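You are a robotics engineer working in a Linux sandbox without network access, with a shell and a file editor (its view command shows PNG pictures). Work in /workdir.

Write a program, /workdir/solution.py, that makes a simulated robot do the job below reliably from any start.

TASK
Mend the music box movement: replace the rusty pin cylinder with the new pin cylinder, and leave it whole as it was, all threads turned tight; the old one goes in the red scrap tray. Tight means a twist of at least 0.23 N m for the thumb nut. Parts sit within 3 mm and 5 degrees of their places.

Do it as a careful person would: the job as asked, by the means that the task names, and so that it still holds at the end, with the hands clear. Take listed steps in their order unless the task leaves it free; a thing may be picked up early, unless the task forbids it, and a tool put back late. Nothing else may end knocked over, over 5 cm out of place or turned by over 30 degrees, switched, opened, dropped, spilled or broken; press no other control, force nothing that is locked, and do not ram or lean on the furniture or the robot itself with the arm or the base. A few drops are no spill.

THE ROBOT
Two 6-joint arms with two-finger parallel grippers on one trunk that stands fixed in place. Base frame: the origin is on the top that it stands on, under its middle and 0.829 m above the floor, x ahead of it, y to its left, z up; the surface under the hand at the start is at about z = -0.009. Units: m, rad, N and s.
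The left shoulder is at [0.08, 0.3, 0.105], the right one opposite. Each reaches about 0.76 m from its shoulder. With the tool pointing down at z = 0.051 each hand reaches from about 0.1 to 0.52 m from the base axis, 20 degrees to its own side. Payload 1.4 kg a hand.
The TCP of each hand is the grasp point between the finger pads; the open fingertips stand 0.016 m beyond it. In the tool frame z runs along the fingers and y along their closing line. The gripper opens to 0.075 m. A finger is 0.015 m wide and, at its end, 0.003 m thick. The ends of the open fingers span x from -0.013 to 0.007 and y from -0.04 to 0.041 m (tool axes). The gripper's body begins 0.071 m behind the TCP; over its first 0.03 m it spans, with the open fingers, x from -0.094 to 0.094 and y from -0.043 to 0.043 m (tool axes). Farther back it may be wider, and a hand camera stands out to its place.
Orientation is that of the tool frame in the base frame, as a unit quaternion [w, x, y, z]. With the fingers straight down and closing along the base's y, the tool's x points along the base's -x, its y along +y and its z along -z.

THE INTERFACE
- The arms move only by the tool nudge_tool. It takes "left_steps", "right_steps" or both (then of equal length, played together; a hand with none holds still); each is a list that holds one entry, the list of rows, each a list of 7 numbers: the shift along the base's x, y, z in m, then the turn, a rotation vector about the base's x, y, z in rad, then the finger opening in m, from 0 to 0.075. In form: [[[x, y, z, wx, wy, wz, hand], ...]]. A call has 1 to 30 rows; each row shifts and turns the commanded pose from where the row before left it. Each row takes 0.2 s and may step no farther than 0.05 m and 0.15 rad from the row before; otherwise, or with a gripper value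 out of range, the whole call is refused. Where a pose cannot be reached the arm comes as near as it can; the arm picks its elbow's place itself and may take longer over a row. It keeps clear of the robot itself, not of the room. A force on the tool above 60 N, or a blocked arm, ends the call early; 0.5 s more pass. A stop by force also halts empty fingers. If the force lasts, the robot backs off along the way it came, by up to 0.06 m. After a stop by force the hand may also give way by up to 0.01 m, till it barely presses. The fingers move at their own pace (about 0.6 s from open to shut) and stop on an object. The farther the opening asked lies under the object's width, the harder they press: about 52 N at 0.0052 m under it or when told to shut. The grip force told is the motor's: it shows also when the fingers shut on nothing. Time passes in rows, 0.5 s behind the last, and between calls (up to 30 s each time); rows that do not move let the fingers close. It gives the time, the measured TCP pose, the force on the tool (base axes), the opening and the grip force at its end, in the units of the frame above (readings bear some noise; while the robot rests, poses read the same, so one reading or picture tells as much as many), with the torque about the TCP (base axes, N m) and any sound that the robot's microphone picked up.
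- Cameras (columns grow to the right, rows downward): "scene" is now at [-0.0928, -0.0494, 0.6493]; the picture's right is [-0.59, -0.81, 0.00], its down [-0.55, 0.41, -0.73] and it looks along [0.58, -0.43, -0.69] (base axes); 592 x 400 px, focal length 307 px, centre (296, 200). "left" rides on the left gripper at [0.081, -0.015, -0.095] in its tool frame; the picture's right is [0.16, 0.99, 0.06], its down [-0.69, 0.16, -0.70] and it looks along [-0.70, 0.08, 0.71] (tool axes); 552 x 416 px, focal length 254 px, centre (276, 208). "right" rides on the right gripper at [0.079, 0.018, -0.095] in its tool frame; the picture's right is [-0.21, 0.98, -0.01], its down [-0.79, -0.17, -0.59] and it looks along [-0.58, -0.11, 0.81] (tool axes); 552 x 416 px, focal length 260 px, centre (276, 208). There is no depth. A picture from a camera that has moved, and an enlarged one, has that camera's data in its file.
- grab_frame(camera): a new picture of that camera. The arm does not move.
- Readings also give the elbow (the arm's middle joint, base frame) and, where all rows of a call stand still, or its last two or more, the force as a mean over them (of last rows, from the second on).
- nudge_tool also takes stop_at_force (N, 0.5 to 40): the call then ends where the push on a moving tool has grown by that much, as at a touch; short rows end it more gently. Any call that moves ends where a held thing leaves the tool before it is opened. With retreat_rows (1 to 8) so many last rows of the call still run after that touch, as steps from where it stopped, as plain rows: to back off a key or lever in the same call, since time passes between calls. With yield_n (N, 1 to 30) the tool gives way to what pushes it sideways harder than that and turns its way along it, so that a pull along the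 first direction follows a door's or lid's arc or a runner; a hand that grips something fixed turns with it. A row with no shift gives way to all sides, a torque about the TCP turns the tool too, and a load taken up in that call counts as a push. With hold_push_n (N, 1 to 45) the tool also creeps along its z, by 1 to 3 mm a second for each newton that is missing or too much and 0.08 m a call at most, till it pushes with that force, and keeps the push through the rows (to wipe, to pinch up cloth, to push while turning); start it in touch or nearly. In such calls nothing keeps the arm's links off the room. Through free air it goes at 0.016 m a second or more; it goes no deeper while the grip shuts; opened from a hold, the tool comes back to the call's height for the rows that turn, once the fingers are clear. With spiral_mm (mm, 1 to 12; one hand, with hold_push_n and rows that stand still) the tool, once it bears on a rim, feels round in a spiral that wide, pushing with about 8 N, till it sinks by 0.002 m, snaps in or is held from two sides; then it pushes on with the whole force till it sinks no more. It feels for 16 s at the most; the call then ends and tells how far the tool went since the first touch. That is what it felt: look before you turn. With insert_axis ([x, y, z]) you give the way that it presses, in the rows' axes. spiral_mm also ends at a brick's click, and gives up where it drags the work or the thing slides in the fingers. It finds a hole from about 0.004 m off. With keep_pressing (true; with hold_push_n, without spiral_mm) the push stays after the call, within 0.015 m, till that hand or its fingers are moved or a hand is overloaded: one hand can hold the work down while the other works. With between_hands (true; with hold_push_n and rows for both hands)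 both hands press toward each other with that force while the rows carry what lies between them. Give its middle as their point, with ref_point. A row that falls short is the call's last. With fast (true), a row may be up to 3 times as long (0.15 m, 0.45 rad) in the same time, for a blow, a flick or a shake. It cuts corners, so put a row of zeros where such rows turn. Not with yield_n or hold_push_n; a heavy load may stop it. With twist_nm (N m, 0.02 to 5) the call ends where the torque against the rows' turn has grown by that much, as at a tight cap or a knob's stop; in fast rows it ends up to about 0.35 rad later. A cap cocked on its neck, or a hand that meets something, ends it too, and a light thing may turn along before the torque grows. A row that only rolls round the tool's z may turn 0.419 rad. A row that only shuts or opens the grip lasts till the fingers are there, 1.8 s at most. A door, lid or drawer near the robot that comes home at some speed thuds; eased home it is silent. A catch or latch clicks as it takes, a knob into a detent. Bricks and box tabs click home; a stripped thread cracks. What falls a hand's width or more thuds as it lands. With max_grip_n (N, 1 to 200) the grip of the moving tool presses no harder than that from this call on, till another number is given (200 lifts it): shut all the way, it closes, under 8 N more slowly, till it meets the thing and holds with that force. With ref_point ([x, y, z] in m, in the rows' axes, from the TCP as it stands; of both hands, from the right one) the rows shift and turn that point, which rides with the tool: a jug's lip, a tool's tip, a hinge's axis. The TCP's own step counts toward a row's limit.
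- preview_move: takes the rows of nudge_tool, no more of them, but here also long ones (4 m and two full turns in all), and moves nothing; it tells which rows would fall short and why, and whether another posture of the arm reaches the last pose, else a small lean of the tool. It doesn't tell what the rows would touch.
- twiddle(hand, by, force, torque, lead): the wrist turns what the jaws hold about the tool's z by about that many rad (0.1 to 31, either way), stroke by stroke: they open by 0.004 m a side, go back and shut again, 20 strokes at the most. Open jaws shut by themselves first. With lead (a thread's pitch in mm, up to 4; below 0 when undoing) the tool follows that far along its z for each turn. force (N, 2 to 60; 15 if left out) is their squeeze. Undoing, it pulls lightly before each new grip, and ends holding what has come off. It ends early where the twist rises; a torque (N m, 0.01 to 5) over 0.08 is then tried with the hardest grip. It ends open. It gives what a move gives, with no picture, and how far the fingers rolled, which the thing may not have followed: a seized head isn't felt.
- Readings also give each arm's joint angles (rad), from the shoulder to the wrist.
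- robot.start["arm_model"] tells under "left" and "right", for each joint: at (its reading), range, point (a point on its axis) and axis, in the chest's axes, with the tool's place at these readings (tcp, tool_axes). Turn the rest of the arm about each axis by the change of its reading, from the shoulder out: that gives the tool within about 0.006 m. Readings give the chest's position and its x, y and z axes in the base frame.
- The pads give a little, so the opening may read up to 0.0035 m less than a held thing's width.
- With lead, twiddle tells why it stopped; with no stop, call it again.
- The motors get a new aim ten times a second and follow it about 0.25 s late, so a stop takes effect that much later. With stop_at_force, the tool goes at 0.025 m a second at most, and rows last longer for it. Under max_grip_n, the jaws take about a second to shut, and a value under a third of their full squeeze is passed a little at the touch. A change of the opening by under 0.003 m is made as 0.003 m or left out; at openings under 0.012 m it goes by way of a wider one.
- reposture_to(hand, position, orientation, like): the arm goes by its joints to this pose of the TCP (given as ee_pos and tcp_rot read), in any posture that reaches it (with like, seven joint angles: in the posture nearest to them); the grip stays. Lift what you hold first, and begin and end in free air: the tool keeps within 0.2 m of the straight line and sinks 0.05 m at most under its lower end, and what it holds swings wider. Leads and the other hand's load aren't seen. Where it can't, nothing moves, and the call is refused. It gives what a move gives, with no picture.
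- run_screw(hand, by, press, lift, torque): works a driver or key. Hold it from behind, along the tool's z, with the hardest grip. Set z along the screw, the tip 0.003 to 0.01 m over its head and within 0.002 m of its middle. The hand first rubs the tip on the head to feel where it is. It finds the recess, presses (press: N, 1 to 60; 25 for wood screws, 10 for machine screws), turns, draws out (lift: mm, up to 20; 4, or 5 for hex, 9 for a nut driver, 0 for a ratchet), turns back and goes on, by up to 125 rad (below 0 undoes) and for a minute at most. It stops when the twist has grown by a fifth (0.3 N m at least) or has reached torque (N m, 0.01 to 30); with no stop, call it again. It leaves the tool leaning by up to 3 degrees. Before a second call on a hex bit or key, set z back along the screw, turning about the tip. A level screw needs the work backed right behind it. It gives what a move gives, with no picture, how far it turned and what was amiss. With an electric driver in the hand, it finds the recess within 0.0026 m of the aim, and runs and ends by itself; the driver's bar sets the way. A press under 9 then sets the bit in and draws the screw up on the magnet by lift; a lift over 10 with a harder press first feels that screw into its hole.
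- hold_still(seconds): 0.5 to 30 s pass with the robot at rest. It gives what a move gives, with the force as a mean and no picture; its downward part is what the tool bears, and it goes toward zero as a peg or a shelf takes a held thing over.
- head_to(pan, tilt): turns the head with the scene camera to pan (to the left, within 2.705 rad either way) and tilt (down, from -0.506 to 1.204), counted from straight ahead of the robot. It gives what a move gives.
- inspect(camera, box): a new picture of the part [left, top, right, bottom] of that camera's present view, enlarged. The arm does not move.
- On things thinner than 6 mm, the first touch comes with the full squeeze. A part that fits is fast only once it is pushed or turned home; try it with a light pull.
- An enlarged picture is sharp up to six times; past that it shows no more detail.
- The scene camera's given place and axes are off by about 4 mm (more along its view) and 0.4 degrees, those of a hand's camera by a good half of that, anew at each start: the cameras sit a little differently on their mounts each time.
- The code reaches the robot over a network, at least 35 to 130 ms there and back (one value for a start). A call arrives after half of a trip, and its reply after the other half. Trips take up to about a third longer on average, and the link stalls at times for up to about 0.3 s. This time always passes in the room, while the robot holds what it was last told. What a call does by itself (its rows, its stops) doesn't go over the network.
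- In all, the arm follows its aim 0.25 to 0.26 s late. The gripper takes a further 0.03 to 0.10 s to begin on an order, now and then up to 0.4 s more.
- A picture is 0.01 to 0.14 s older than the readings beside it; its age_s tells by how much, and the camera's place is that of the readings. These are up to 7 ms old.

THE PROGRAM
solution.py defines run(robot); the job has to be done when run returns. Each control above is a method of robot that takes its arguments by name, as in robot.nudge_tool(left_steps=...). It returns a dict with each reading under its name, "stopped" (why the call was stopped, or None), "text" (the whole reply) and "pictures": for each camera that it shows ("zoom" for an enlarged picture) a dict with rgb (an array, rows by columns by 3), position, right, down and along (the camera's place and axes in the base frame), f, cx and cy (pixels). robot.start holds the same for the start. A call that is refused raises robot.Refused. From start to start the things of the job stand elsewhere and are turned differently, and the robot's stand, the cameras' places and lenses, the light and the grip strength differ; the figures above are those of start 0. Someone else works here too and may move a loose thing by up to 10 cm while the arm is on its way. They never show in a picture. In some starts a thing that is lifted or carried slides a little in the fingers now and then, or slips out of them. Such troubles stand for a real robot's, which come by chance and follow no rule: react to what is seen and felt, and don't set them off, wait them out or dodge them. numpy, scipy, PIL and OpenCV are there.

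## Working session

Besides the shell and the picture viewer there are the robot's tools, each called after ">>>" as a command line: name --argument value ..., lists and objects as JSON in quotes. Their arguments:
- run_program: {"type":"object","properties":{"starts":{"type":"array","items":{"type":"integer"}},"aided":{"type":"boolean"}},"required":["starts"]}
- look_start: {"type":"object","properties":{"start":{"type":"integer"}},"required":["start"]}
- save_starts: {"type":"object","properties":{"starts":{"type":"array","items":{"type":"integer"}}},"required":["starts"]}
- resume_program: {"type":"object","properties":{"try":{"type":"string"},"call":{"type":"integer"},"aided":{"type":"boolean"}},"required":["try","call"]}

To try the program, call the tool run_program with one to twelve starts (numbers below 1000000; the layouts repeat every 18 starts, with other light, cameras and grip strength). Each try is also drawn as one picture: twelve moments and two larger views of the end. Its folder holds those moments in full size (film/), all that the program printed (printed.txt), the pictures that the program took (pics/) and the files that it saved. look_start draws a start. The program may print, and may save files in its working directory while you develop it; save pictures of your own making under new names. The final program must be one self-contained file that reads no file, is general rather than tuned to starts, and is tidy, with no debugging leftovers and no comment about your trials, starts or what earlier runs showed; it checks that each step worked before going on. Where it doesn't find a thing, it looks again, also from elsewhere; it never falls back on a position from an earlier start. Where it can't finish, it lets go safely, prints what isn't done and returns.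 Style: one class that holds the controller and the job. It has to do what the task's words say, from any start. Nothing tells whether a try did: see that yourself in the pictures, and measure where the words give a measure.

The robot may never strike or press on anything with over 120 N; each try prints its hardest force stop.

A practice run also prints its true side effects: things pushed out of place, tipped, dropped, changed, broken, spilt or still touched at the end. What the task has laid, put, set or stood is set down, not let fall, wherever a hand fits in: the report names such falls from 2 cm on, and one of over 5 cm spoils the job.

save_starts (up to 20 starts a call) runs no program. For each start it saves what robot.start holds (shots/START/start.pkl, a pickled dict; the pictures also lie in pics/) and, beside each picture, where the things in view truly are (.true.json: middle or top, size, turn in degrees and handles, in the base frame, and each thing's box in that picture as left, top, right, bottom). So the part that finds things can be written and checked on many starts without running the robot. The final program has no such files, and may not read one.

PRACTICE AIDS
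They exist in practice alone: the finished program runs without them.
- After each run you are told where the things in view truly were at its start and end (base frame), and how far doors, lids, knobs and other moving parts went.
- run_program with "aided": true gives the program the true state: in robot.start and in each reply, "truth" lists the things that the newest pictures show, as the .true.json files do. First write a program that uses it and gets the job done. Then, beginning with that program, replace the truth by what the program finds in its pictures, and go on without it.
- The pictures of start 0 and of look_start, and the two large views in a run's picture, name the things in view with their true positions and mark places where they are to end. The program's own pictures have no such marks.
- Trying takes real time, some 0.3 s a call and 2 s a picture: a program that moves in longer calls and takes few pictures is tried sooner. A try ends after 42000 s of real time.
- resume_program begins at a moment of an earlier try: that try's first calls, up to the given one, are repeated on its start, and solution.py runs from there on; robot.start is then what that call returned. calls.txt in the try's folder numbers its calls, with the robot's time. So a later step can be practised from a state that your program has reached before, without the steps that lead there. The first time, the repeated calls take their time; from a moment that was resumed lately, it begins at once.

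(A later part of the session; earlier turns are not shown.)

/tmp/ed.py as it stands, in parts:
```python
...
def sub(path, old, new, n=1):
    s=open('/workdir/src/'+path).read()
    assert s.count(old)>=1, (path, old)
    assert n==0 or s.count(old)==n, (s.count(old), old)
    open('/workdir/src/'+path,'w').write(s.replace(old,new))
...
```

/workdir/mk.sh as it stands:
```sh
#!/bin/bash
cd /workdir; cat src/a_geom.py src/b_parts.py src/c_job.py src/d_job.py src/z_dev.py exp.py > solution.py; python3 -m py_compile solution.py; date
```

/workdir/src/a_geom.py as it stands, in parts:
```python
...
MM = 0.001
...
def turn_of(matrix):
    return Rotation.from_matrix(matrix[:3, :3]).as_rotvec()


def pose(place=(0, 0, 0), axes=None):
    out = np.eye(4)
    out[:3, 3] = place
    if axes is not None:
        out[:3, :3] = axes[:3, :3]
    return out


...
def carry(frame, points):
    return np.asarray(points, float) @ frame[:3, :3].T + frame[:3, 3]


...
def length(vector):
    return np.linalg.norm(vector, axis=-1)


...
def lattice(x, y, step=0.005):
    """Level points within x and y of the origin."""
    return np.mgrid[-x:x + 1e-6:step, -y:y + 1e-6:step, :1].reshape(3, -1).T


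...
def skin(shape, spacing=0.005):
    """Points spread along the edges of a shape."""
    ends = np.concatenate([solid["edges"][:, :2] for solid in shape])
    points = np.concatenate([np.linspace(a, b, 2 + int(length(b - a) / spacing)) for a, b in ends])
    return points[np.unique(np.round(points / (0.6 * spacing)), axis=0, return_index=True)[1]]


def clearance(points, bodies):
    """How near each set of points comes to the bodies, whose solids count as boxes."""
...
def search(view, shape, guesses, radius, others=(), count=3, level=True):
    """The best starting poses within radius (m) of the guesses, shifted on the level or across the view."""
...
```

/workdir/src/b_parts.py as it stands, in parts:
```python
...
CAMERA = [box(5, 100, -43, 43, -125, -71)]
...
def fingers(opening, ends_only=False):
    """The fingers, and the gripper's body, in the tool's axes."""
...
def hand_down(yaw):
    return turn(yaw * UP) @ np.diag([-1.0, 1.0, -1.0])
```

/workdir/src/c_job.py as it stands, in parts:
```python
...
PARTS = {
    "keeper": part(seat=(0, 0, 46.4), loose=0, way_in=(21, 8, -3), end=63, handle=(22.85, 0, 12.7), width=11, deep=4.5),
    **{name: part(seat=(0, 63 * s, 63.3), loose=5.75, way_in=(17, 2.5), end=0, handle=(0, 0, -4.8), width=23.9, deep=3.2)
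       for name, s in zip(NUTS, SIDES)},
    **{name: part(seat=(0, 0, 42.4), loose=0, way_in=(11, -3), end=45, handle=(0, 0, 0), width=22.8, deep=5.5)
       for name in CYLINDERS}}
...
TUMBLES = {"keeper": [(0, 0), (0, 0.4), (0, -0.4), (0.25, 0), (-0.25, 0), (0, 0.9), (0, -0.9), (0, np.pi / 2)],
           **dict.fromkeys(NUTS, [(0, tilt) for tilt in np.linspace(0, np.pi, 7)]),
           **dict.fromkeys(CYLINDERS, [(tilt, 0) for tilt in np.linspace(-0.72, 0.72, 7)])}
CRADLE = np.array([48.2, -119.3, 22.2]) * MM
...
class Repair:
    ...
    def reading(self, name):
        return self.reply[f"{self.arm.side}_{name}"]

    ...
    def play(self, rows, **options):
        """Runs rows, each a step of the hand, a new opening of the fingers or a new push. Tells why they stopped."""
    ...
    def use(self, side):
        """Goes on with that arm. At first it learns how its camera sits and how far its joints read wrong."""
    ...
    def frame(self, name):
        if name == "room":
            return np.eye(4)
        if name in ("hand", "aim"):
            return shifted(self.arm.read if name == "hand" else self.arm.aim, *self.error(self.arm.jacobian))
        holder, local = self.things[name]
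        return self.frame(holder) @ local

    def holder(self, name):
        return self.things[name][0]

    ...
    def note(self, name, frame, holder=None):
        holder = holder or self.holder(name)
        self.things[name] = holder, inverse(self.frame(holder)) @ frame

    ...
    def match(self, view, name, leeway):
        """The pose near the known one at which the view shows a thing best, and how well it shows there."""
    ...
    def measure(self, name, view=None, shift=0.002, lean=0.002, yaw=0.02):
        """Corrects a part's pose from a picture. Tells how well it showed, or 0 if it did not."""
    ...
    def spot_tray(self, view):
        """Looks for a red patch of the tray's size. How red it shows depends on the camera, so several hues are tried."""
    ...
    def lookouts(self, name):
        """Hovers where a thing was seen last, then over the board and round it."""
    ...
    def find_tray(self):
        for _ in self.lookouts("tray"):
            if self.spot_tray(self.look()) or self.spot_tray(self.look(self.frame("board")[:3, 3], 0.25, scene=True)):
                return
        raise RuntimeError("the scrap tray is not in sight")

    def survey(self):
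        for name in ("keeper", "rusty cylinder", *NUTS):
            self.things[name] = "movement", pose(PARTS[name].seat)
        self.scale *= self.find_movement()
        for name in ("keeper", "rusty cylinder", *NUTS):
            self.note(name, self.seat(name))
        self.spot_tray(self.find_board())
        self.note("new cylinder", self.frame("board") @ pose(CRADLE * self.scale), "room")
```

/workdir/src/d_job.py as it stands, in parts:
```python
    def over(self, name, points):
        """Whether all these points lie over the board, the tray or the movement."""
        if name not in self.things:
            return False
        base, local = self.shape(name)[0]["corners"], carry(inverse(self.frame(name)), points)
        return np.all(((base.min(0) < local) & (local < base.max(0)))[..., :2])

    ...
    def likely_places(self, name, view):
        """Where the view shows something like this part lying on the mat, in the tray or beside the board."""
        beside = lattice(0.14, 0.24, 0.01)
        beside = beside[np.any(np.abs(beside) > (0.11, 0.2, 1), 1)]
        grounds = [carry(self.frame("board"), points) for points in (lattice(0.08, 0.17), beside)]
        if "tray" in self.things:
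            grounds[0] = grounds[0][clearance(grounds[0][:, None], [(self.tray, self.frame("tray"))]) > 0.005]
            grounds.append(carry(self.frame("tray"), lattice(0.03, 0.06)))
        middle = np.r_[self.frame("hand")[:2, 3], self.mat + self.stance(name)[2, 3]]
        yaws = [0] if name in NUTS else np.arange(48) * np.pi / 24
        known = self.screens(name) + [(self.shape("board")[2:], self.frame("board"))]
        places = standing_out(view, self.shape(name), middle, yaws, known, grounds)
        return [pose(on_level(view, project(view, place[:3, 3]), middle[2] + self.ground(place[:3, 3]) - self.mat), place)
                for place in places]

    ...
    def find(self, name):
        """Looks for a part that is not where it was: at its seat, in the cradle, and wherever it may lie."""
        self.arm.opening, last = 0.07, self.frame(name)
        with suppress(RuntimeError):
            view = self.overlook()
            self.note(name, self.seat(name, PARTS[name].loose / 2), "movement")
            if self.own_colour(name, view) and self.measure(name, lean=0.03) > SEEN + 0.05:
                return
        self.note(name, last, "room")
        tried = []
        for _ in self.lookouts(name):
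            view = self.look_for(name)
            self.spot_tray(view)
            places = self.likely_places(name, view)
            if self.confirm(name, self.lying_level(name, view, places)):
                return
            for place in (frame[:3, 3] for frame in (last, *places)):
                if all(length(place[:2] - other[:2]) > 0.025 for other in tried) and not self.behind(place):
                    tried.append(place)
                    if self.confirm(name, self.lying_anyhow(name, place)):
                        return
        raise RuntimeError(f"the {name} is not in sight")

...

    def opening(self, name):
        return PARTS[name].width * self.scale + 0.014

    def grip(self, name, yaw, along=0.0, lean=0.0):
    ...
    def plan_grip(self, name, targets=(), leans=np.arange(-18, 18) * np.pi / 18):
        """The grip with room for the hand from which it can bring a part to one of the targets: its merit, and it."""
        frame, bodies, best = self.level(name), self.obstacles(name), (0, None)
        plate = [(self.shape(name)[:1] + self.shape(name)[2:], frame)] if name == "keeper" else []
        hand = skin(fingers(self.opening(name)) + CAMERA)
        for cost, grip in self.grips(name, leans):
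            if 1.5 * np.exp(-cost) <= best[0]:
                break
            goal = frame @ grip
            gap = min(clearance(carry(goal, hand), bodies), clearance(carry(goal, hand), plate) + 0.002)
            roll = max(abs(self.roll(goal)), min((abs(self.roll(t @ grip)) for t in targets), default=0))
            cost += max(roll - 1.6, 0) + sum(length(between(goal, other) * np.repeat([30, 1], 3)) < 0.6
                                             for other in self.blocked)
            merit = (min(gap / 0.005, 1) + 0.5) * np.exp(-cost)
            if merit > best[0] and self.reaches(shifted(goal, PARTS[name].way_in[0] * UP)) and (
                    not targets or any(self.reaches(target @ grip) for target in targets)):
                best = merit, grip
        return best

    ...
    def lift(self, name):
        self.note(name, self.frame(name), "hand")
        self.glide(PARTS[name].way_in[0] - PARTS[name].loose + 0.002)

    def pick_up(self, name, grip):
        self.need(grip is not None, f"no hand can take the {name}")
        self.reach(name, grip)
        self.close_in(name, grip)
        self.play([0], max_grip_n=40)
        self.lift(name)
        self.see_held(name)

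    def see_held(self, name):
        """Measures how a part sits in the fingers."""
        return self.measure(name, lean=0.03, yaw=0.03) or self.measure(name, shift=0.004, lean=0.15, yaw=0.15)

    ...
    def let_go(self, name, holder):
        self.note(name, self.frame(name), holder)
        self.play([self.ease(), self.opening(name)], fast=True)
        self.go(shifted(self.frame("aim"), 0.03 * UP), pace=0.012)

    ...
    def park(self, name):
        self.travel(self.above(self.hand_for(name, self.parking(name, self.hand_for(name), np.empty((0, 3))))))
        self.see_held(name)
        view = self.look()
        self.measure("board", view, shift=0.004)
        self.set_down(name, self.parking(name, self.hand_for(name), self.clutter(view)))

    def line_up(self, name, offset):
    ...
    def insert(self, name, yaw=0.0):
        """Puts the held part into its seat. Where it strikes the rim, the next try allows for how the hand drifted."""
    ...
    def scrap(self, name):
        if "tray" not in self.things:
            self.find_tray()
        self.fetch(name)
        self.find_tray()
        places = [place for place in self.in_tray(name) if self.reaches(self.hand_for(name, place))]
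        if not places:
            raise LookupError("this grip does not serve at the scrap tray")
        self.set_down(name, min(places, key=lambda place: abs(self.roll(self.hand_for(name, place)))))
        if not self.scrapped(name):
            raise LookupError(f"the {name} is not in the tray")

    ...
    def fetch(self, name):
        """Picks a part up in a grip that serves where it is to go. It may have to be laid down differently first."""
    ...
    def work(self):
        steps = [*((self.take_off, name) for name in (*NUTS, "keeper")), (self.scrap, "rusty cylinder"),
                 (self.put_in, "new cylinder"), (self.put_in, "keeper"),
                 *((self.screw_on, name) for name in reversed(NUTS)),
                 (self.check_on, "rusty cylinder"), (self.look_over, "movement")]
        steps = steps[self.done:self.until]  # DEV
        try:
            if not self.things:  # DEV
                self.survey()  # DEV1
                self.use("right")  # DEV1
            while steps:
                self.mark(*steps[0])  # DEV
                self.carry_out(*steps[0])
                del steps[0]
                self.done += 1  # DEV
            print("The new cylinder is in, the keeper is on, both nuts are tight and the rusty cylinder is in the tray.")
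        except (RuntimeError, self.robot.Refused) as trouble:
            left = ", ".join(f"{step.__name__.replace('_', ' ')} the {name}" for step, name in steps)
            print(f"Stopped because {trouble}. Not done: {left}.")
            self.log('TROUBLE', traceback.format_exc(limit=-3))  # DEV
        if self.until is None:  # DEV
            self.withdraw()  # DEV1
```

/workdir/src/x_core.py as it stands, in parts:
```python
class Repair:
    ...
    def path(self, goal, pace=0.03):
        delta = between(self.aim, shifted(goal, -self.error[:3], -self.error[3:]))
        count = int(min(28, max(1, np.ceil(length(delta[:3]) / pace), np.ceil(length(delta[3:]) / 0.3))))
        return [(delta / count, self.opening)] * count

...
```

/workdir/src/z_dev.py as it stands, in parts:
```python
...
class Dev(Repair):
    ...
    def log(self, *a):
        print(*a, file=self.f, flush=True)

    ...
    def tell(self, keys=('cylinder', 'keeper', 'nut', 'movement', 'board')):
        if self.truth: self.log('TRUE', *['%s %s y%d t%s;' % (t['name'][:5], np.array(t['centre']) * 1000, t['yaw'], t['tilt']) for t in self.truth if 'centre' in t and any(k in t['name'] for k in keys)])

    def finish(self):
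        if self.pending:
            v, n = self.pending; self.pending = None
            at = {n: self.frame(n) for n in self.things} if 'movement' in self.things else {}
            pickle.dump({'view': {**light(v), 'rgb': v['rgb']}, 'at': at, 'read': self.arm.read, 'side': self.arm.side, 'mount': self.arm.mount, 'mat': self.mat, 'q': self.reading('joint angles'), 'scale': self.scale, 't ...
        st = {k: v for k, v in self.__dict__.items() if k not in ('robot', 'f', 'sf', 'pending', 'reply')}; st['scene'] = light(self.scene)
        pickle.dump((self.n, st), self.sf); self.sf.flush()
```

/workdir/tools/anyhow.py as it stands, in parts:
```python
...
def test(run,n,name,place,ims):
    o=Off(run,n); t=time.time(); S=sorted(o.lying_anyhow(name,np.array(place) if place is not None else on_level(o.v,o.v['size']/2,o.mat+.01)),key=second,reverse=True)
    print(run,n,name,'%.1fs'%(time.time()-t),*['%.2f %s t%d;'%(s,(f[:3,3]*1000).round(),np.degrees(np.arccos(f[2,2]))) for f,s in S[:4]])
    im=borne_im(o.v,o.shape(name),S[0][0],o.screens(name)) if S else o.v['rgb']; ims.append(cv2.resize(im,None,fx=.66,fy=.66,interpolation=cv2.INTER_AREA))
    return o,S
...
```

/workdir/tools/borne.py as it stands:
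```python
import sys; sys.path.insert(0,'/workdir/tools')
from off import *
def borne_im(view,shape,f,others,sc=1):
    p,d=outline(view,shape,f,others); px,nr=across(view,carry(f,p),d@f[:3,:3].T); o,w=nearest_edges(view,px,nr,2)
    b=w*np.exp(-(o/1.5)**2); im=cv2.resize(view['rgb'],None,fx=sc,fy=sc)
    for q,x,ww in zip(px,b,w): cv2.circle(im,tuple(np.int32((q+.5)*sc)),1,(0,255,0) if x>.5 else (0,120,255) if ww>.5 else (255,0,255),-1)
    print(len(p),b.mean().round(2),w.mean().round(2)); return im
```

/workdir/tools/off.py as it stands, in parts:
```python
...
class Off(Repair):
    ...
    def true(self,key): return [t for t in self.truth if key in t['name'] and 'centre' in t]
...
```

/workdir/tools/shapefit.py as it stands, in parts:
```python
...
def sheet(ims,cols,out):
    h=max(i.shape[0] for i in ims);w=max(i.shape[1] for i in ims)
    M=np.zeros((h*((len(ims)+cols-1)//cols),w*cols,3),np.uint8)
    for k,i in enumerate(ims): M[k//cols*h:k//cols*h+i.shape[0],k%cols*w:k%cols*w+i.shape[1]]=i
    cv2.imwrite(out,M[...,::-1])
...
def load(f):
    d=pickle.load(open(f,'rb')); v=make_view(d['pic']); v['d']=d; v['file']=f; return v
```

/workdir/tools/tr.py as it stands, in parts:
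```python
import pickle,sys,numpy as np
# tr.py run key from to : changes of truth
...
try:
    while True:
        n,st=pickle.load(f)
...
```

```bash
cd /workdir && cat tools/show.py | head -40; ./lg 045_start74 | grep -E "tray [0-9]" ; python3 tools/show.py 045_start74 3 0.8 82 157 159r 163 296 299 && python3 - <<'E'
import pickle
d=pickle.load(open('/workdir/runs/045_start74/v157.pkl','rb'))
print([t for t in d['truth'] if 'tray' in t['name']], d['at'].keys())
E
```

```text
import sys; sys.path.insert(0,'/workdir/tools')
from shapefit import *
def lv(f):
    d=pickle.load(open(f,'rb')); v=d['view']; v['tones']=cv2.GaussianBlur(v['rgb'].astype(np.float32),(0,0),0.7)@TONES; v['d']=d; v['file']=f; return v
if __name__=='__main__':
    exec(open('/workdir/src/b_parts.py').read()); exec(open('/workdir/src/c_job.py').read())
    run=glob.glob('/workdir/runs/'+sys.argv[1]+('' if 'start' in sys.argv[1] else '*'))[0]; cols=int(sys.argv[2]); sc=float(sys.argv[3]); ims=[]
    for a in sys.argv[4:]:
        if ':' in a: r,a=a.split(':'); run=glob.glob('/workdir/runs/'+r)[0]
        raw=a.endswith('r'); v=lv('%s/v%03d.pkl'%(run,int(a.rstrip('r'))))
        im=draw(v,[] if raw else [(v['d']['tray'] if n=='tray' else scaled(SHAPES.get(n,NUT),v['d']['scale']),f) for n,f in v['d']['at'].items() if n!='tray']+[(fingers(v['d']['opening']),v['d']['tool'])],sc); cv2.putText(im,a,(4,16),0,.6,(0,255,255),2); ims.append(im)
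    sheet(ims,cols,'/workdir/pics/a.png')
tray 0 []
#179 tray 0 []
#203 tray 5 [array([286.9 -388.8 5.8 75.5 148.6])]
#215 tray 5 [array([286.6 -388.5 5.5 76.5 150.5])]
#223 tray 5 [array([287.3 -387.5 6  76.7 149.9])]
[{'name': 'red scrap tray', 'top': [0.288, -0.383, 0.002], 'size': [0.138, 0.066], 'yaw': -84.0}, {'name': 'red scrap tray', 'centre': [0.288, -0.383, 0.006], 'size': [0.147, 0.074, 0.016], 'yaw': -84.0, 'tilt': 0, 'foot_top_z': [-0.001, 0.014]}] dict_keys(['keeper', 'rusty cylinder', 'key side nut', 'far side nut', 'movement', 'board', 'new cylinder'])
```

View /workdir/pics/a.png

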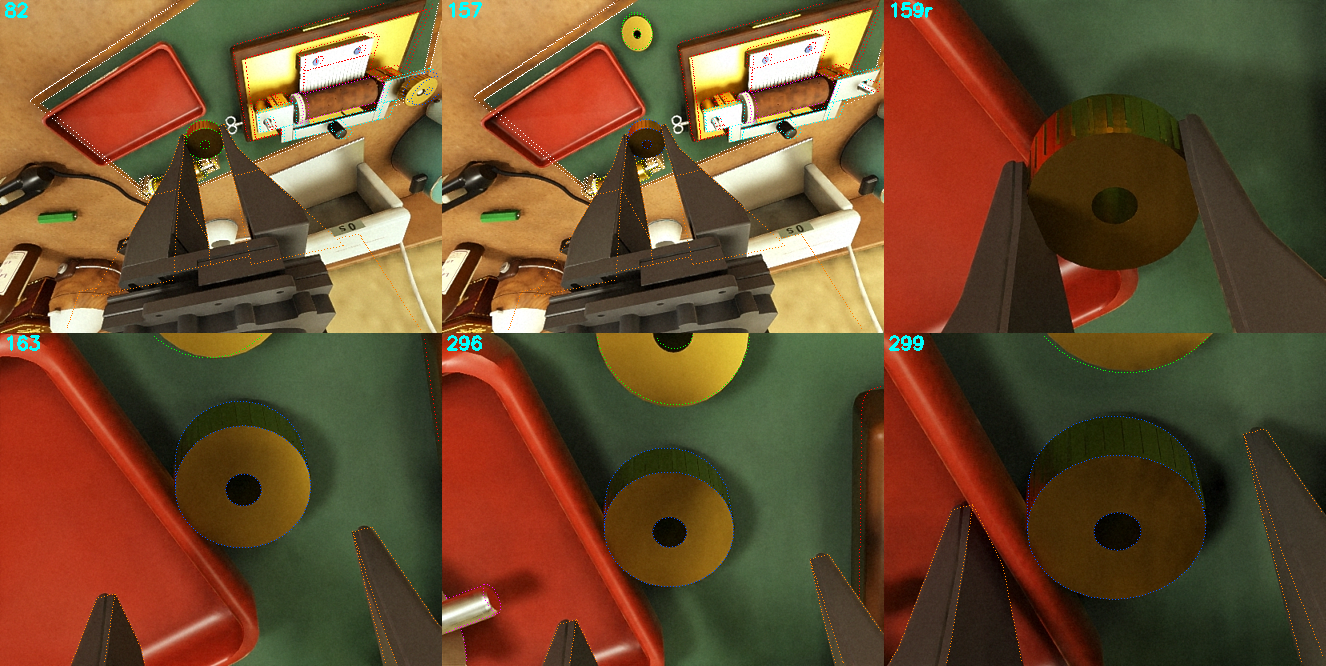

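```bash
cd /workdir && cat > tools/widths.py <<'E'
import glob,re,pickle,sys,numpy as np,collections
W={'nut':23.9,'keeper':11,'cylinder':22.8}
out=collections.defaultdict(list)
for run in sorted(glob.glob('/workdir/runs/0[34]*')):
    try: L=open(run+'/log.txt').read().split('\n')
    except: continue
    vs=sorted(glob.glob(run+'/v*.pkl'))
    if not vs: continue
    sc=pickle.load(open(vs[-1],'rb'))['scale']; part=None
    for i,l in enumerate(L):
        if l.startswith('====='): part=next((k for k in W if k in l),None)
        m=re.search(r'#(\d+)\s+max_g=40 .* n1 op0 .* op ([\d.]+) (\d+)',l)
        if m and part: out[part].append((round(float(m[2])-W[part]*sc,1),int(m[3]),run[-11:],m[1]))
for k,v in out.items():
    v.sort(); a=np.array([x[0] for x in v]); print(k,len(v),np.percentile(a,[5,25,50,75,95]),v[:4],v[-6:])
E
python3 tools/widths.py
```

```text
keeper 81 [-0.9 -0.8 -0.6 -0.5 -0.4] [(np.float64(-1.0), 32, '044_start69', '175'), (np.float64(-1.0), 35, '044_start57', '188'), (np.float64(-1.0), 36, '044_start57', '257'), (np.float64(-0.9), 34, '032_start52', '174')] [(np.float64(-0.4), 36, '045_start88', '292'), (np.float64(-0.4), 38, '045_start72', '229'), (np.float64(-0.4), 39, '045_start71', '233'), (np.float64(-0.3), 32, '044_start68', '238'), (np.float64(-0.3), 36, '045_start75', '241'), (np.float64(-0.3), 38, '045_start77', '237')]
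cylinder 82 [-1.395 -1.1   -1.    -0.9   -0.8  ] [(np.float64(-1.5), 32, '044_start65', '222'), (np.float64(-1.4), 31, '030_start50', '178'), (np.float64(-1.4), 32, '030_start50', '156'), (np.float64(-1.4), 32, '044_start69', '193')] [(np.float64(-0.8), 38, '036_start39', '640'), (np.float64(-0.8), 39, '030_start42', '178'), (np.float64(-0.7), 36, '044_start67', '218'), (np.float64(-0.7), 36, '045_start73', '209'), (np.float64(-0.7), 37, '045_start73', '187'), (np.float64(-0.6), 35, '030_start38', '188')]
nut 84 [-1.7   -1.425 -1.3   -1.1   -0.8  ] [(np.float64(-1.9), 34, '032_start52', '446'), (np.float64(-1.9), 36, '044_start57', '409'), (np.float64(-1.8), 33, '044_start64', '335'), (np.float64(-1.7), 31, '044_start68', '373')] [(np.float64(-0.8), 36, '045_start71', '260'), (np.float64(-0.8), 36, '045_start72', '333'), (np.float64(-0.8), 36, '045_start77', '269'), (np.float64(-0.8), 37, '045_start77', '366'), (np.float64(-0.8), 40, '045_start75', '265'), (np.float64(2.2), 35, '045_start74', '300')]
```

```bash
cd /workdir && ./lg 045_start70 | grep -nE "=====|Error" | cut -c1-140; python3 tools/tr.py 045_start70 keeper 150 900 | cut -c1-900
```

```text
14:===== 0 take_off key side nut after call 13
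98:===== 1 take_off far side nut after call 86
241:===== 2 take_off keeper after call 205
271:===== 3 scrap rusty cylinder after call 225
301:===== 4 put_in new cylinder after call 248
354:===== 5 put_in keeper after call 282
380: raise LookupError(f"the {name} slipped out of the fingers")
381:LookupError: the keeper slipped out of the fingers
454: raise RuntimeError(f"the {name} is not in sight")
455:RuntimeError: the keeper is not in sight
045_start70 keeper #150 386,-2,58 y-85 t0; #215 386,-2,83 y-85 t0; #217 287,-9,99 y-79 t1; #218 286,-9,99 y-79 t1; #220 288,-11,36 y-84 t0; #222 288,-11,13 y-85 t1; #223 288,-11,12 y-85 t0; #286 288,-10,12 y-85 t0; #287 289,-11,12 y-85 t0; #291 289,-10,12 y-84 t0; #292 287,-10,33 y-84 t1; #294 332,-10,40 y-80 t33
```

```bash
cd /workdir && ./lgs 045_start70 288 330 150; ls runs/045_start70/v29*.pkl runs/045_start70/v30*.pkl | tr '\n' ' '; cat tools/anyhow.py; cat tools/off.py
```

```text
#288 keeper [1.1 0.2 0] [0 0 -0.5] S0.74 hand [21.2 -0.7 18.7]
 #289 r=[1.2 -0.5 0.5] [0 -0.1 -0.4] n12 op25 -> [303.5 -14.2 25] [-1.3 -10.4 7.4] F [0 0 0] Mz 0.01 op 25.0 0 
#290 keeper [0.4 -0.3 0.2] [0 0 -0.1] S0.73 hand [21.9 -0.9 18.6]
 #291 g40 r=[0 0 0] [0 0 0] n1 op0 -> [303.5 -14.3 25.1] [-1.3 -10.4 7.4] F [-1 0 0] Mz -0.02 op 10.1 34 
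 #292 r=[0.1 0.1 23] [0 0 0] n14 op0 -> [302.3 -15.4 45.7] [-1.8 -10 7.3] F [-1 0 -2] Mz 0.01 op 9.9 35 
#293 keeper [0.5 0.9 -0.2] [-0.1 -0.1 0.7] S0.68 hand [21.6 0.1 18.8]
 #294 r=[94.9 6.6 55.6] [0.1 1 -0.4] n8 op0 -> [392.5 -10.1 120.5] [-0.3 -11.3 6.7] F [-1 0 0] Mz 0.0 op 0.0 21  7 the held thing left the tool; RESET
LookupError: the keeper slipped out of the fingers
 #295 r=[-29.9 -0.3 -4.7] [-2.2 7 39.7] n6 op70 -> [364.2 -11.4 110.5] [1.9 -3.6 46.1] F [2 2 0] Mz -0.03 op 70.4 0 
#296 movement [-0.5 1.4 -0.3] [0.2 0 0.2] S0.60* hand [-3.7 -8.7 108.1]
movement [-0.5 1.4 -0.3] [0.3 0 0.2] S0.60* hand [-3.7 -8.7 108.1]
#297 keeper [-5.7 1.6 -4.9] [0.3 0.5 0.2] S0.27 hand [-5.1 -3.8 67.4]
 #298 r=[14.3 -0.7 -0.7] [1.8 -1.7 -1.4] n3 op70 -> [375 -10.9 111.2] [3.4 -4.8 45.4] F [1 1 0] Mz -0.02 op 70.4 0 
#299 tray 0 []
keeper [0.2 1.4 0.2] [0.3 0.1 -4.1] S0.15 hand [-71.4 -113.7 126.7]
keeper [-1.1 2.8 0.1] [0 -0.1 2.2] S0.22 hand [-131.9 -97.6 135.2]
keeper [-0.3 1.3 0.1] [0 -0.2 -1.3] S0.09 hand [-95.8 -156.5 130.3]
keeper [-1.7 -8 0.2] [0.2 0.2 1.4] S0.16 hand [-47.6 -194.9 123.6]
 #300 r=[0 0 0] [0 0 0] n3 op70 -> [376.2 -10.2 112.1] [3.7 -5.2 45.4] F [2 2 1] Mz -0.04 op 70.4 0 
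#301 sighting [372.8 -12.4 75.2] tilt 90 0.34
sighting [388.1 -29.1 34.4] tilt 50 0.34
 #302 r=[-30.7 -214.2 1.9] [-4.6 8.1 -28.7] n10 op70 -> [348 -223.3 115.6] [-1.1 1.8 16.2] F [4 1 2] Mz -0.05 op 70.4 0 
#303 tray 6 [array([325.7 -238.8 11.2 78.5 132.7])]
keeper [4.8 -4.7 3.2] [0.4 0.4 7.5] S0.34* hand [0.4 -196.9 114.6]
keeper [0 -2.5 0] [-0.2 0 1.8] S0.32* hand [7 -13.4 107.6]
keeper [5.4 -0.8 2.1] [-0.2 0.4 1.6] S0.30 hand [-19.6 -170.1 115.9]
keeper [-0.6 0 -0.3] [0 0 2.6] S0.19 hand [-130.8 -213.6 118.7]
 #304 r=[42.8 -179.9 -0.2] [0 0.1 -33.2] n9 op70 -> [385.7 -403.7 116.7] [-0.2 1.9 -16.4] F [-4 2 -2] Mz 0.08 op 70.4 0 
#305 sighting [386.4 -437.7 4.1] tilt 14 0.40
sighting [386.8 -437.5 3.7] tilt 16 0.38
 #306 r=[-44 170.1 0.3] [-0.1 0.1 31.3] n8 op70 -> [345.2 -235.4 115.6] [-0.9 2.3 14.6] F [2 0 1] Mz 0.0 op 70.4 0 
#307 sighting [357.7 -226.9 15.1] tilt 57 0.40
sighting [359.5 -242.4 17.6] tilt 58 0.37
 #308 r=[56.5 -143.8 -0.3] [-0.1 0.1 -26.5] n8 op70 -> [402.3 -378.9 118] [-0.3 2 -11.7] F [-8 0 -3] Mz 0.02 op 70.4 0 
#309 sighting [389.3 -435.3 0.3] tilt 22 0.37
sighting [388 -427.2 -1.4] tilt 21 0.36
 #310 r=[80.1 -6.7 -1.6] [-2.1 -8.9 1.8] n5 op70 -> [476.3 -386.1 118.6] [-2.2 -6.4 -10.5] F [-5 1 -2] Mz 0.04 op 70.4 0 
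#311 sighting [538.2 -404.7 19.1] tilt 51 0.29
sighting [525.9 -389.9 24.1] tilt 92 0.27
 #312 r=[-47.2 178.1 1.2] [0.3 7.1 25.8] n9 op70 -> [434.3 -209.7 113.9] [-0.9 0 15.7] F [-2 -1 -2] Mz 0.02 op 70.4 0 
#313 tray 0 []
keeper [-1.8 -1.9 -0.4] [-0.1 0.1 2.6] S0.24 hand [-78.8 -212.5 121.7]
keeper [-2.9 -2 -1.7] [0.2 -0.4 4] S0.19 hand [-107.3 157.7 122.2]
keeper [0 -1 0.3] [0 0 1.2] S0.31* hand [-151 -166.8 123.4]
keeper [-0.3 1.8 -1.1] [0.2 0 -2.9] S0.26 hand [-121.3 -210.2 123.9]
 #314 r=[-150.8 159.8 0.5] [-1.2 2.2 35.9] n10 op70 -> [283.1 -47.7 116.6] [-1.8 0.9 51.6] F [-2 -2 -2] Mz -0.03 op 70.4 0 
#315 tray 0 []
keeper [-1 6.5 -1.4] [-0.3 0.3 -3.6] S0.45* hand [81.6 -153.6 109.7]
 #316 r=[96.8 20.1 -1.3] [4.8 -4.9 -8.5] n6 op70 -> [377.6 -26.9 117.7] [2.7 -4.1 43.3] F [-6 -4 -3] Mz 0.01 op 70.4 0 
#317 tray 0 []
keeper [-0.4 1.5 0] [0 -0.2 -0.3] S0.12 hand [-97.9 -157.4 134.9]
keeper [-2.2 1.8 -0.9] [0.1 -0.2 -1.5] S0.17 hand [-83.6 -95.3 134]
keeper [-1.5 -0.2 -0.8] [0.3 -0.1 -4.2] S0.18 hand [-65.7 -123.5 131.6]
keeper [1.4 -2.2 1.2] [0 0.1 -6.9] S0.14 hand [-65.4 -188.8 129.4]
 #318 r=[-8 -281.9 1.4] [-2.2 7 -43.5] n12 op70 -> [373.8 -306.2 114.9] [-0.4 2.1 -0.8] F [0 1 -1] Mz -0.06 op 70.4 0 
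#319 tray 0 []
keeper [-1.2 -0.6 0.6] [-0.1 -0.3 3.6] S0.37* hand [-9.3 -140.1 116.6]
keeper [-0.6 -0.8 0] [0.1 -0.2 2.2] S0.39* hand [-25 -114.5 117.4]
keeper [2 2.2 -1.2] [0.6 0.2 4.1] S0.33* hand [-17.1 -184.6 118.3]
keeper [3.6 -6.8 -0.6] [0.1 0 6.1] S0.09 hand [-182.3 187.4 119.1]
 #320 r=[4 -133 -0.2] [0 0 -22.9] n7 op70 -> [375.5 -441.2 117.1] [0.1 2.2 -23.4] F [-6 4 -4] Mz 0.03 op 70.4 0 
#321 sighting [396.2 -438.8 -1] tilt 8 0.38
sighting [366.2 -443.3 23.2] tilt 91 0.38
 #322 r=[2.3 -46.7 -0.1] [0 0 -6.4] n4 op70 -> [377.9 -487.4 117.5] [0.3 2.1 -29.8] F [-5 4 -2] Mz -0.02 op 70.4 0 
#323 sighting [383.1 -443.3 14.7] tilt 44 0.37
sighting [378.3 -463.4 2.1] tilt 49 0.33
 #324 r=[-148.7 349.5 0.7] [-0.1 0 76.5] n15 op70 -> [226.5 -141.5 116.7] [-2 1.5 46.6] F [-2 -2 -1] Mz 0.07 op 70.4 0 
#325 tray 6 [array([324  -236.9 11.4 83.7 134.6])]
 #326 r=[75.5 199.4 -2.2] [7.5 -5.3 12.3] n10 op70 -> [304.8 56.9 116.9] [5.4 -4 58.6] F [-5 -8 -4] Mz -0.01 op 70.4 0 
#327 tray 0 []
keeper [1.4 -2.7 -0.4] [0.1 -0.1 1.4] S0.22 hand [-156.1 -88.5 147.1]
RuntimeError: the keeper is not in sight
 #328 r=[-0.8 -3.2 2] [-0.1 0.4 -0.5] n2 op70 -> [305 56.5 117.2] [5.4 -4 58.6] F [3 3 2] Mz 0.02 op 70.4 0 
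 #329 r=[13.2 -345.7 29] [-4.7 10 -55.6] n14 op70 -> [317.1 -287.1 142.9] [-0.2 3.8 2.4] F [-1 0 -2] Mz -0.03 op 70.4 0 
TRUE music [373 -4 33] y-85 t0; repai [352 -109 12] y-79 t0; new p [378 -5 45] y-85 t0; beari [332 -10 40] y-80 t33; thumb [261 -20 9] y168 t0; thumb 
runs/045_start70/v290.pkl runs/045_start70/v293.pkl runs/045_start70/v296.pkl runs/045_start70/v297.pkl runs/045_start70/v299.pkl runs/045_start70/v301.pkl runs/045_start70/v303.pkl runs/045_start70/v305.pkl runs/045_start70/v307.pkl runs/045_start70/v309.pkl import sys; sys.path.insert(0,'/workdir/tools')
from borne import *
def test(run,n,name,place,ims):
    o=Off(run,n); t=time.time(); S=sorted(o.lying_anyhow(name,np.array(place) if place is not None else on_level(o.v,o.v['size']/2,o.mat+.01)),key=second,reverse=True)
    print(run,n,name,'%.1fs'%(time.time()-t),*['%.2f %s t%d;'%(s,(f[:3,3]*1000).round(),np.degrees(np.arccos(f[2,2]))) for f,s in S[:4]])
    im=borne_im(o.v,o.shape(name),S[0][0],o.screens(name)) if S else o.v['rgb']; ims.append(cv2.resize(im,None,fx=.66,fy=.66,interpolation=cv2.INTER_AREA))
    return o,S
if __name__=='__main__':
    ims=[]
    for n,name in ((69,NUTS[0]),(127,NUTS[1]),(144,'keeper'),(149,'keeper'),(176,'new cylinder')): test('031_start54',n,name,None,ims)
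    test('030_start48',145,'keeper',(.245,-.23,0),ims)
    sheet(ims,3,'/workdir/pics/a.png')
import sys,glob,pickle,json,time; sys.path.insert(0,'/workdir/tools')
from show import *
exec(''.join(open('/workdir/src/%s.py'%n).read() for n in ('b_parts','c_job','d_job')))
np.set_printoptions(precision=1,suppress=True,linewidth=200)
class Off(Repair):
    quiet=False; blocked=[]
    def __init__(self,run,n):
        run=glob.glob('/workdir/runs/'+run)[0]; self.v=lv('%s/v%03d.pkl'%(run,n))
        with open(run+'/states.pkl','rb') as f:
            while True:
                k,st=pickle.load(f)
                if k==n: break
        self.__dict__.update(st); self.reply={self.arm.side+'_opening':self.v['d']['opening'],'chest position':[0,0,.105]}
    def log(self,*a):
        if not self.quiet: print(*a)
    def look(self,*a,**k): return self.v
    def true(self,key): return [t for t in self.truth if key in t['name'] and 'centre' in t]
    def hover(self,f): pass
```

```bash
cd /workdir && python3 tools/show.py 045_start70 3 0.8 296r 299r 301r 315r 317r 327r
```

```text
(no output)
```

View /workdir/pics/a.png

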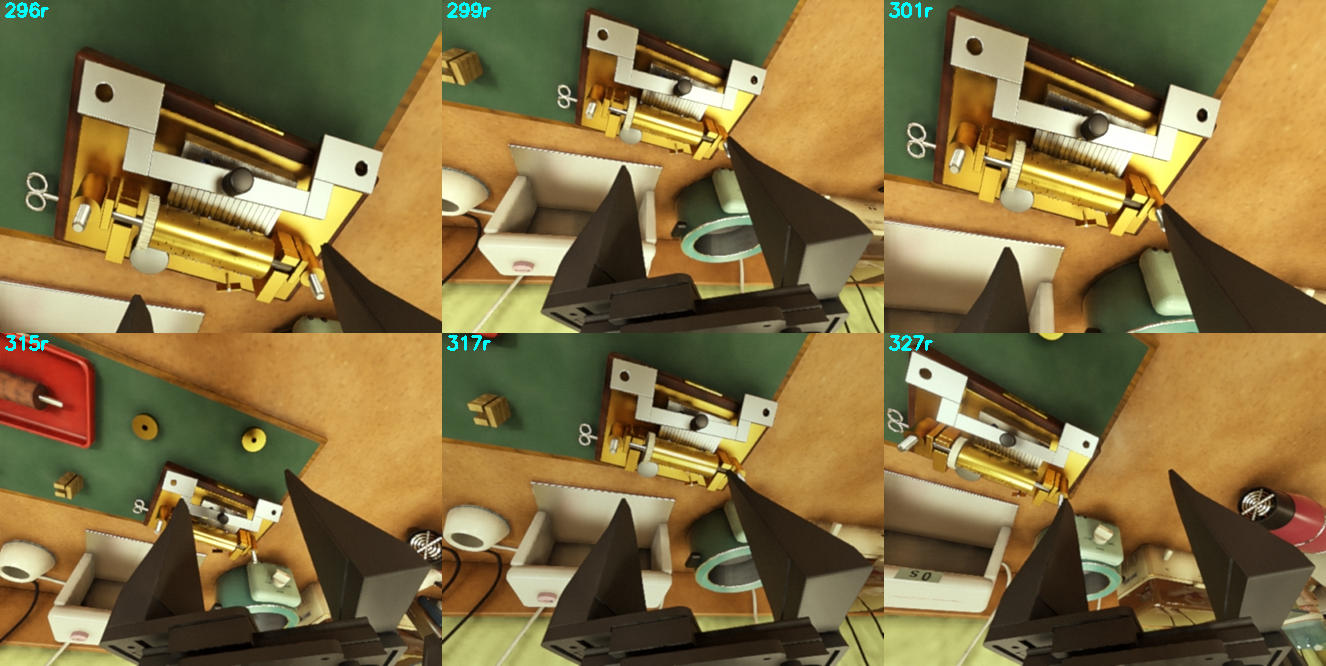

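```bash
cd /workdir && cat > /tmp/t1.py <<'E'
import sys; sys.path.insert(0,'/workdir/tools')
from anyhow import *
import off
ims=[]
o,S=test('045_start70',301,'keeper',(.335,-.01,0),ims)
o,S=test('045_start70',296,'keeper',(.345,-.01,0),ims) if 0 else (o,S)
off.TUMBLES['keeper']=[(0,t) for t in (0,.3,-.3,.6,-.6,.9,-.9,np.pi/2)]+[(.25,0),(-.25,0)]
o,S=test('045_start70',301,'keeper',(.335,-.01,0),ims)
o,S=test('045_start70',301,'keeper',(.35,-.03,0),ims)
print(o.true('keeper'))
sheet(ims,3,'/workdir/pics/a.png')
o.note('keeper',S[0][0]); 
for plan in (o.plan_fitting,o.plan_grip):
    m,g=plan('keeper'); print(m, None if g is None else np.degrees(turn_of(o.frame('keeper')@g@pose(axes=hand_down(0).T))))
E
python3 /tmp/t1.py
```

```text
045_start70 301 keeper 8.6s 0.70 [329. -18.  28.] t32; 0.70 [329. -18.  28.] t32; 0.70 [329. -18.  28.] t32; 0.51 [326. -19.  33.] t15;
478 0.7 0.82
045_start70 301 keeper 11.1s 0.70 [329. -18.  28.] t32; 0.70 [329. -18.  28.] t32; 0.70 [329. -18.  28.] t32; 0.70 [329. -18.  28.] t32;
478 0.7 0.82
045_start70 301 keeper 11.0s 0.70 [329. -18.  28.] t32; 0.70 [329. -18.  28.] t32; 0.70 [329. -18.  28.] t32; 0.69 [329. -18.  28.] t32;
475 0.7 0.82
[{'name': 'bearing keeper', 'centre': [0.332, -0.01, 0.04], 'size': [0.142, 0.038, 0.02], 'yaw': -80.0, 'tilt': 33, 'foot_top_z': [0.021, 0.059]}]
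0 None
1.5 [  2.8 -32.5   9.4]
```

```bash
cd /workdir && cp -r src src_bak045 && cat tools/ed.py && python3 - <<'E'
import sys; sys.path.insert(0,'tools')
from ed import *
sub('d_job.py','''        tried = []
        for _ in self.lookouts(name):''','''        tried, on_top = [], carry(self.frame("movement") @ pose((-0.01, 0, 0)), lattice(0.025, 0.05, 0.05))
        for _ in self.lookouts(name):''')
sub('d_job.py','''            for place in (frame[:3, 3] for frame in (last, *places)):
''','''            places = [*(frame[:3, 3] for frame in (last, *places)), *on_top]
            for place in sorted(places, key=lambda place: length(place[:2] - last[:2, 3])):
''')
sub('d_job.py','''        hand = skin(fingers(self.opening(name)) + CAMERA)
''','''        hand = skin(fingers(self.opening(name)) + fingers(self.width(name), True) + CAMERA)
''')
sub('d_job.py','''    def opening(self, name):
        return PARTS[name].width * self.scale + 0.014
''','''    def width(self, name):
        return PARTS[name].width * self.scale

    def opening(self, name):
        return self.width(name) + 0.014
''')
sub('d_job.py','''        self.play([0], max_grip_n=40)
        self.lift(name)
''','''        self.play([0], max_grip_n=40)
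        if self.reading("opening") > self.width(name) + 1.2 * MM:
            self.blocked.append(self.frame("hand"))
            self.let_go(name, self.holder(name))
            raise LookupError(f"the fingers caught something besides the {name}")
        self.lift(name)
''')
sub('d_job.py','''        if "tray" not in self.things:
            self.find_tray()
        self.fetch(name)
''','''        self.fetch(name)
''')
sub('d_job.py','''                self.use("right")  # DEV1
''','''''')
sub('c_job.py','''        self.note("new cylinder", self.frame("board") @ pose(CRADLE * self.scale), "room")
''','''        self.note("new cylinder", self.frame("board") @ pose(CRADLE * self.scale), "room")
        self.use("right")
        if "tray" not in self.things:
            self.find_tray()
''')
E
grep -h -E "^tray" runs/04[45]*/log.txt | cut -c1-70 | head -30
```

```text
import re
def sub(path, old, new, n=1):
    s=open('/workdir/src/'+path).read()
    assert s.count(old)>=1, (path, old)
    assert n==0 or s.count(old)==n, (s.count(old), old)
    open('/workdir/src/'+path,'w').write(s.replace(old,new))
def meth(path, name, new):
    """replace a whole method (or delete with '')"""
    s=open('/workdir/src/'+path).read()
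    m=re.search(r'^    def %s\(.*?(?=^    def |^    # ---|^    @|\Z)'%name, s, re.S|re.M); assert m, name
    open('/workdir/src/'+path,'w').write(s[:m.start()]+(new.strip('\n')+'\n\n' if new else '')+s[m.end():])
tray 6 [array([ 291.8, -293. ,    4.4,   86.4,  135.9])]
tray 5 [array([ 297.7, -317.6,    8. ,   81.7,  137.4])]
tray 0 []
tray 0 []
tray 5 [array([ 328.2, -297.2,   14.2,   74.3,  139.2])]
tray 0 []
tray 4 [array([ 290.2, -340.2,    7.7,   76.2,  136.3])]
tray 5 [array([ 266.9, -291.6,   -0.7,   82.9,  144.8])]
tray 0 []
tray 0 []
tray 0 []
tray 6 [array([ 307.9, -339.9,   11.4,   82.3,  149.7])]
tray 6 [array([ 322.2, -236.9,   11.2,   83.6,  137.4])]
tray 6 [array([ 287.1, -335.2,    6.7,   83.4,  147.2])]
tray 0 []
tray 0 []
tray 0 []
tray 5 [array([ 293.5, -295. ,    4.1,   83.7,  133.4])]
tray 6 [array([ 300.2, -316.8,    8.7,   82.4,  138.6])]
tray 5 [array([ 262.2, -284.7,   -2.2,   84.7,  150.6])]
tray 0 []
tray 0 []
tray 6 [array([ 326.2, -300.7,   14.3,   73.7,  139.1])]
tray 5 [array([ 316.3, -231.2,   11.1,   82.2,  136.2])]
```

```bash
cd /workdir && cat > tools/traycheck.py <<'E'
import glob,re,pickle,sys,numpy as np
for run in sorted(glob.glob('/workdir/runs/04[45]*')):
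    L=open(run+'/log.txt').read().split('\n'); out=[]
    for l in L:
        m=re.match(r'(?:#(\d+) )?tray (\d+) \[array\(\[(.*)\]\)',l)
        if not m: continue
        a=np.array([float(x) for x in m[3].split(',')]); n=int(m[1] or 5)
        try: d=pickle.load(open(run+'/v%03d.pkl'%n,'rb'))
        except: continue
        t=[t for t in d['truth'] if 'tray' in t['name'] and 'centre' in t]; mv=[t for t in d['truth'] if 'movement' in t['name'] and 'centre' in t]
        if not t or not mv or 'movement' not in d['at']: continue
        off=(d['at']['movement']@np.array([-.005,0,0,1]))[:2]*1000-np.array(mv[0]['centre'][:2])*1000
        out.append('%d:%s %s'%(n,np.int32(np.round(a[:2]-off-np.array(t[0]['centre'][:2])*1000)),np.int32(np.round(a[3:]-np.array(t[0]['size'][1::-1])*1000))))
    print(run[-7:],*out)
E
python3 tools/traycheck.py | tr -s ' ' | sed 's/\[ /[/g'
```

```text
start57 209:[-1 -4] [2 2] 218:[-1 -3] [3 4] 532:[-1 -5] [3 4]
start58 186:[-2 -3] [0 -2] 195:[-2 -2] [2 0] 463:[-1 -3] [2 0]
start60 184:[-2 -1] [2 1] 195:[-3 2] [6 2] 215:[-2 -2] [2 1] 224:[-1 -1] [2 1] 519:[-2 2] [6 2]
start61 180:[-1 -3] [1 2] 191:[-3 -5] [1 2] 199:[-2 -5] [2 2] 448:[-1 -5] [1 2]
start62 192:[0 -4] [2 0] 201:[0 -3] [2 0] 238:[-1 7] [3 -5] 506:[0 -2] [2 1]
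start63 176:[-1 -2] [3 4] 185:[0 -5] [4 3] 193:[0 -4] [3 3] 459:[-1 -3] [3 3]
start64 5:[-4 -1] [6 6] 184:[-1 -6] [3 2] 192:[-1 -5] [3 2] 422:[-1 -3] [2 1]
start65 195:[1 -5] [1 1] 203:[1 -5] [2 2] 478:[0 -3] [2 1]
start66 186:[1 -3] [2 2] 196:[2 -3] [2 1] 204:[2 -2] [2 2] 494:[1 -2] [2 1]
start67 187:[1 -1] [2 2] 198:[-1 -2] [1 1] 206:[0 -2] [2 2] 468:[-1 0] [2 1]
start68 183:[-2 -4] [4 4] 194:[-1 -5] [3 2] 203:[-1 -4] [4 3] 459:[-1 -4] [4 3]
start69 5:[-6 -1] [7 8] 197:[1 -6] [3 2] 205:[0 -5] [3 3] 505:[-1 -4] [3 2]
start70 238:[0 -2] [1 -2] 247:[-1 -2] [1 -2] 303:[0 -3] [0 -1] 325:[-2 -1] [6 1]
start71 191:[-2 -2] [2 0] 200:[-2 -1] [2 0] 446:[-2 -1] [2 1]
start72 182:[-2 -2] [0 -1] 191:[-3 -2] [-1 -2] 200:[-3 -2] [0 -1] 425:[0 -1] [0 -1]
start73 181:[1 -5] [2 3] 191:[1 -6] [0 2] 200:[1 -5] [1 2] 467:[2 -5] [1 2]
start74 203:[0 -1] [2 2] 215:[0 -2] [2 4] 223:[1 -1] [3 3]
start75 191:[-2 -2] [0 -1] 200:[-3 -1] [2 1] 455:[-1 -1] [2 1]
start76 193:[-1 -4] [2 0] 202:[-2 -3] [3 1] 489:[-1 -3] [2 0]
start77 196:[1 -2] [3 0] 205:[1 -1] [2 0] 467:[0 -2] [2 0]
start78 181:[-4 3] [5 2] 192:[-2 1] [6 2] 202:[-2 1] [6 2] 431:[-2 4] [5 2]
start79 185:[-1 -2] [1 2] 194:[-4 -6] [2 1] 203:[-3 -5] [1 2] 451:[-2 -3] [1 2]
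start80 188:[-1 -2] [1 -1] 197:[-1 -1] [1 -1] 527:[-1 -2] [1 -1]
start88 238:[-2 -1] [0 -2] 247:[-2 -2] [0 -2] 636:[-1 -2] [0 -2]
```

```bash
cd /workdir && python3 - <<'E'
import sys; sys.path.insert(0,'tools')
from ed import *
sub('d_job.py','''        if name not in self.things:
            return False
        base, local''','''        base, local''')
sub('d_job.py','''        grounds = [carry(self.frame("board"), points) for points in (lattice(0.08, 0.17), beside)]
        if "tray" in self.things:
            grounds[0] = grounds[0][clearance(grounds[0][:, None], [(self.tray, self.frame("tray"))]) > 0.005]
            grounds.append(carry(self.frame("tray"), lattice(0.03, 0.06)))
''','''        mat, beside = (carry(self.frame("board"), points) for points in (lattice(0.08, 0.17), beside))
        grounds = [mat[clearance(mat[:, None], [(self.tray, self.frame("tray"))]) > 0.005], beside,
                   carry(self.frame("tray"), lattice(0.03, 0.06))]
''')
sub('d_job.py','''        self.measure("board", view, shift=0.004)
''','''        self.measure("board", view, shift=0.004)
        self.spot_tray(view)
''')
E
cat exp_drop.py
cat > exp.py <<'E'
def run(robot):
    j=Dev(robot,resume=('045_start70',294)); j.until=6
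    try:
        j.find('keeper'); j.work(); j.tell()
    finally: j.finish()
E
./mk.sh; sed -n 293,297p runs/045_start70/calls.txt | cut -c1-100
```

```text
class Dropper(Dev):
    armed=False
    def travel(self, goal):
        if self.armed and self.held() and length(goal[:2,3]-self.frame('hand')[:2,3])>.03:
            self.armed=False; name=self.held()[0]
            rows=self.way(self.above(self.frame('hand')),self.above(goal)); k=self.rng.integers(len(rows)//3,len(rows))+1
            local=self.things[name][1]; self.note(name,self.frame(name),'room'); self.arm.opening=0
            steps=[[*map(float,r),0.0 if i<k-1 else float(PARTS[name].width*self.scale+.003)] for i,r in enumerate(rows[:k+2])]
            self.take(self.robot.nudge_tool(**{self.arm.side+'_steps':[steps]},fast=True)); self.arm.aim=self.arm.read
            self.note(name,self.frame('hand')@local); self.log('DROP',name,self.n,carry(inverse(self.frame('movement')),self.frame(name)[:3,3])*1000)
            raise LookupError('test drop')
        super().travel(goal)
    def find(self,name):
        key={'keeper':'keeper','rusty cylinder':'rusty','new cylinder':'new pin'}.get(name,'nut')
        try: super().find(name)
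        finally:
            f=self.frame(name); self.log('FOUND',name,self.n,f[:3,3]*1000,'tilt %d'%np.degrees(np.arccos(f[2,2]))); self.tell((key,))
    def again(self,name):
        self.fetch(name)
        if self.armed: self.travel(self.above(self.hand_for(name,self.seat(name)@pose((-.03,0,0)))))
        self.park(name)
def run(robot):
    j=Dropper(robot); j.rng=np.random.default_rng(int(abs(robot.start['right_ee_pos'][0])*1e5+abs(robot.start['left_ee_pos'][2])*1e7))
    import io,contextlib
    try:
        j.survey(); j.use('right')
        for step,name in [(j.take_off,NUTS[0]),(j.take_off,NUTS[1]),(j.take_off,'keeper'),(j.scrap,CYLINDERS[0]),(j.put_in,CYLINDERS[1]),(j.put_in,'keeper'),(j.again,NUTS[0]),(j.again,NUTS[1])]:
            try:
                j.mark(step,name); j.armed=True
                with contextlib.redirect_stdout(io.StringIO()): j.carry_out(step,name)
            except RuntimeError as e:
                j.log('SKIP',name,e); print('SKIP',name,e); j.armed=False; j.withdraw()
        j.tell()
    finally: j.finish()
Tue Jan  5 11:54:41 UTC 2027
293 550.6 s inspect
294 553.7 s nudge_tool
295 555.9 s nudge_tool
296 556.0 s inspect
297 559.6 s inspect
```

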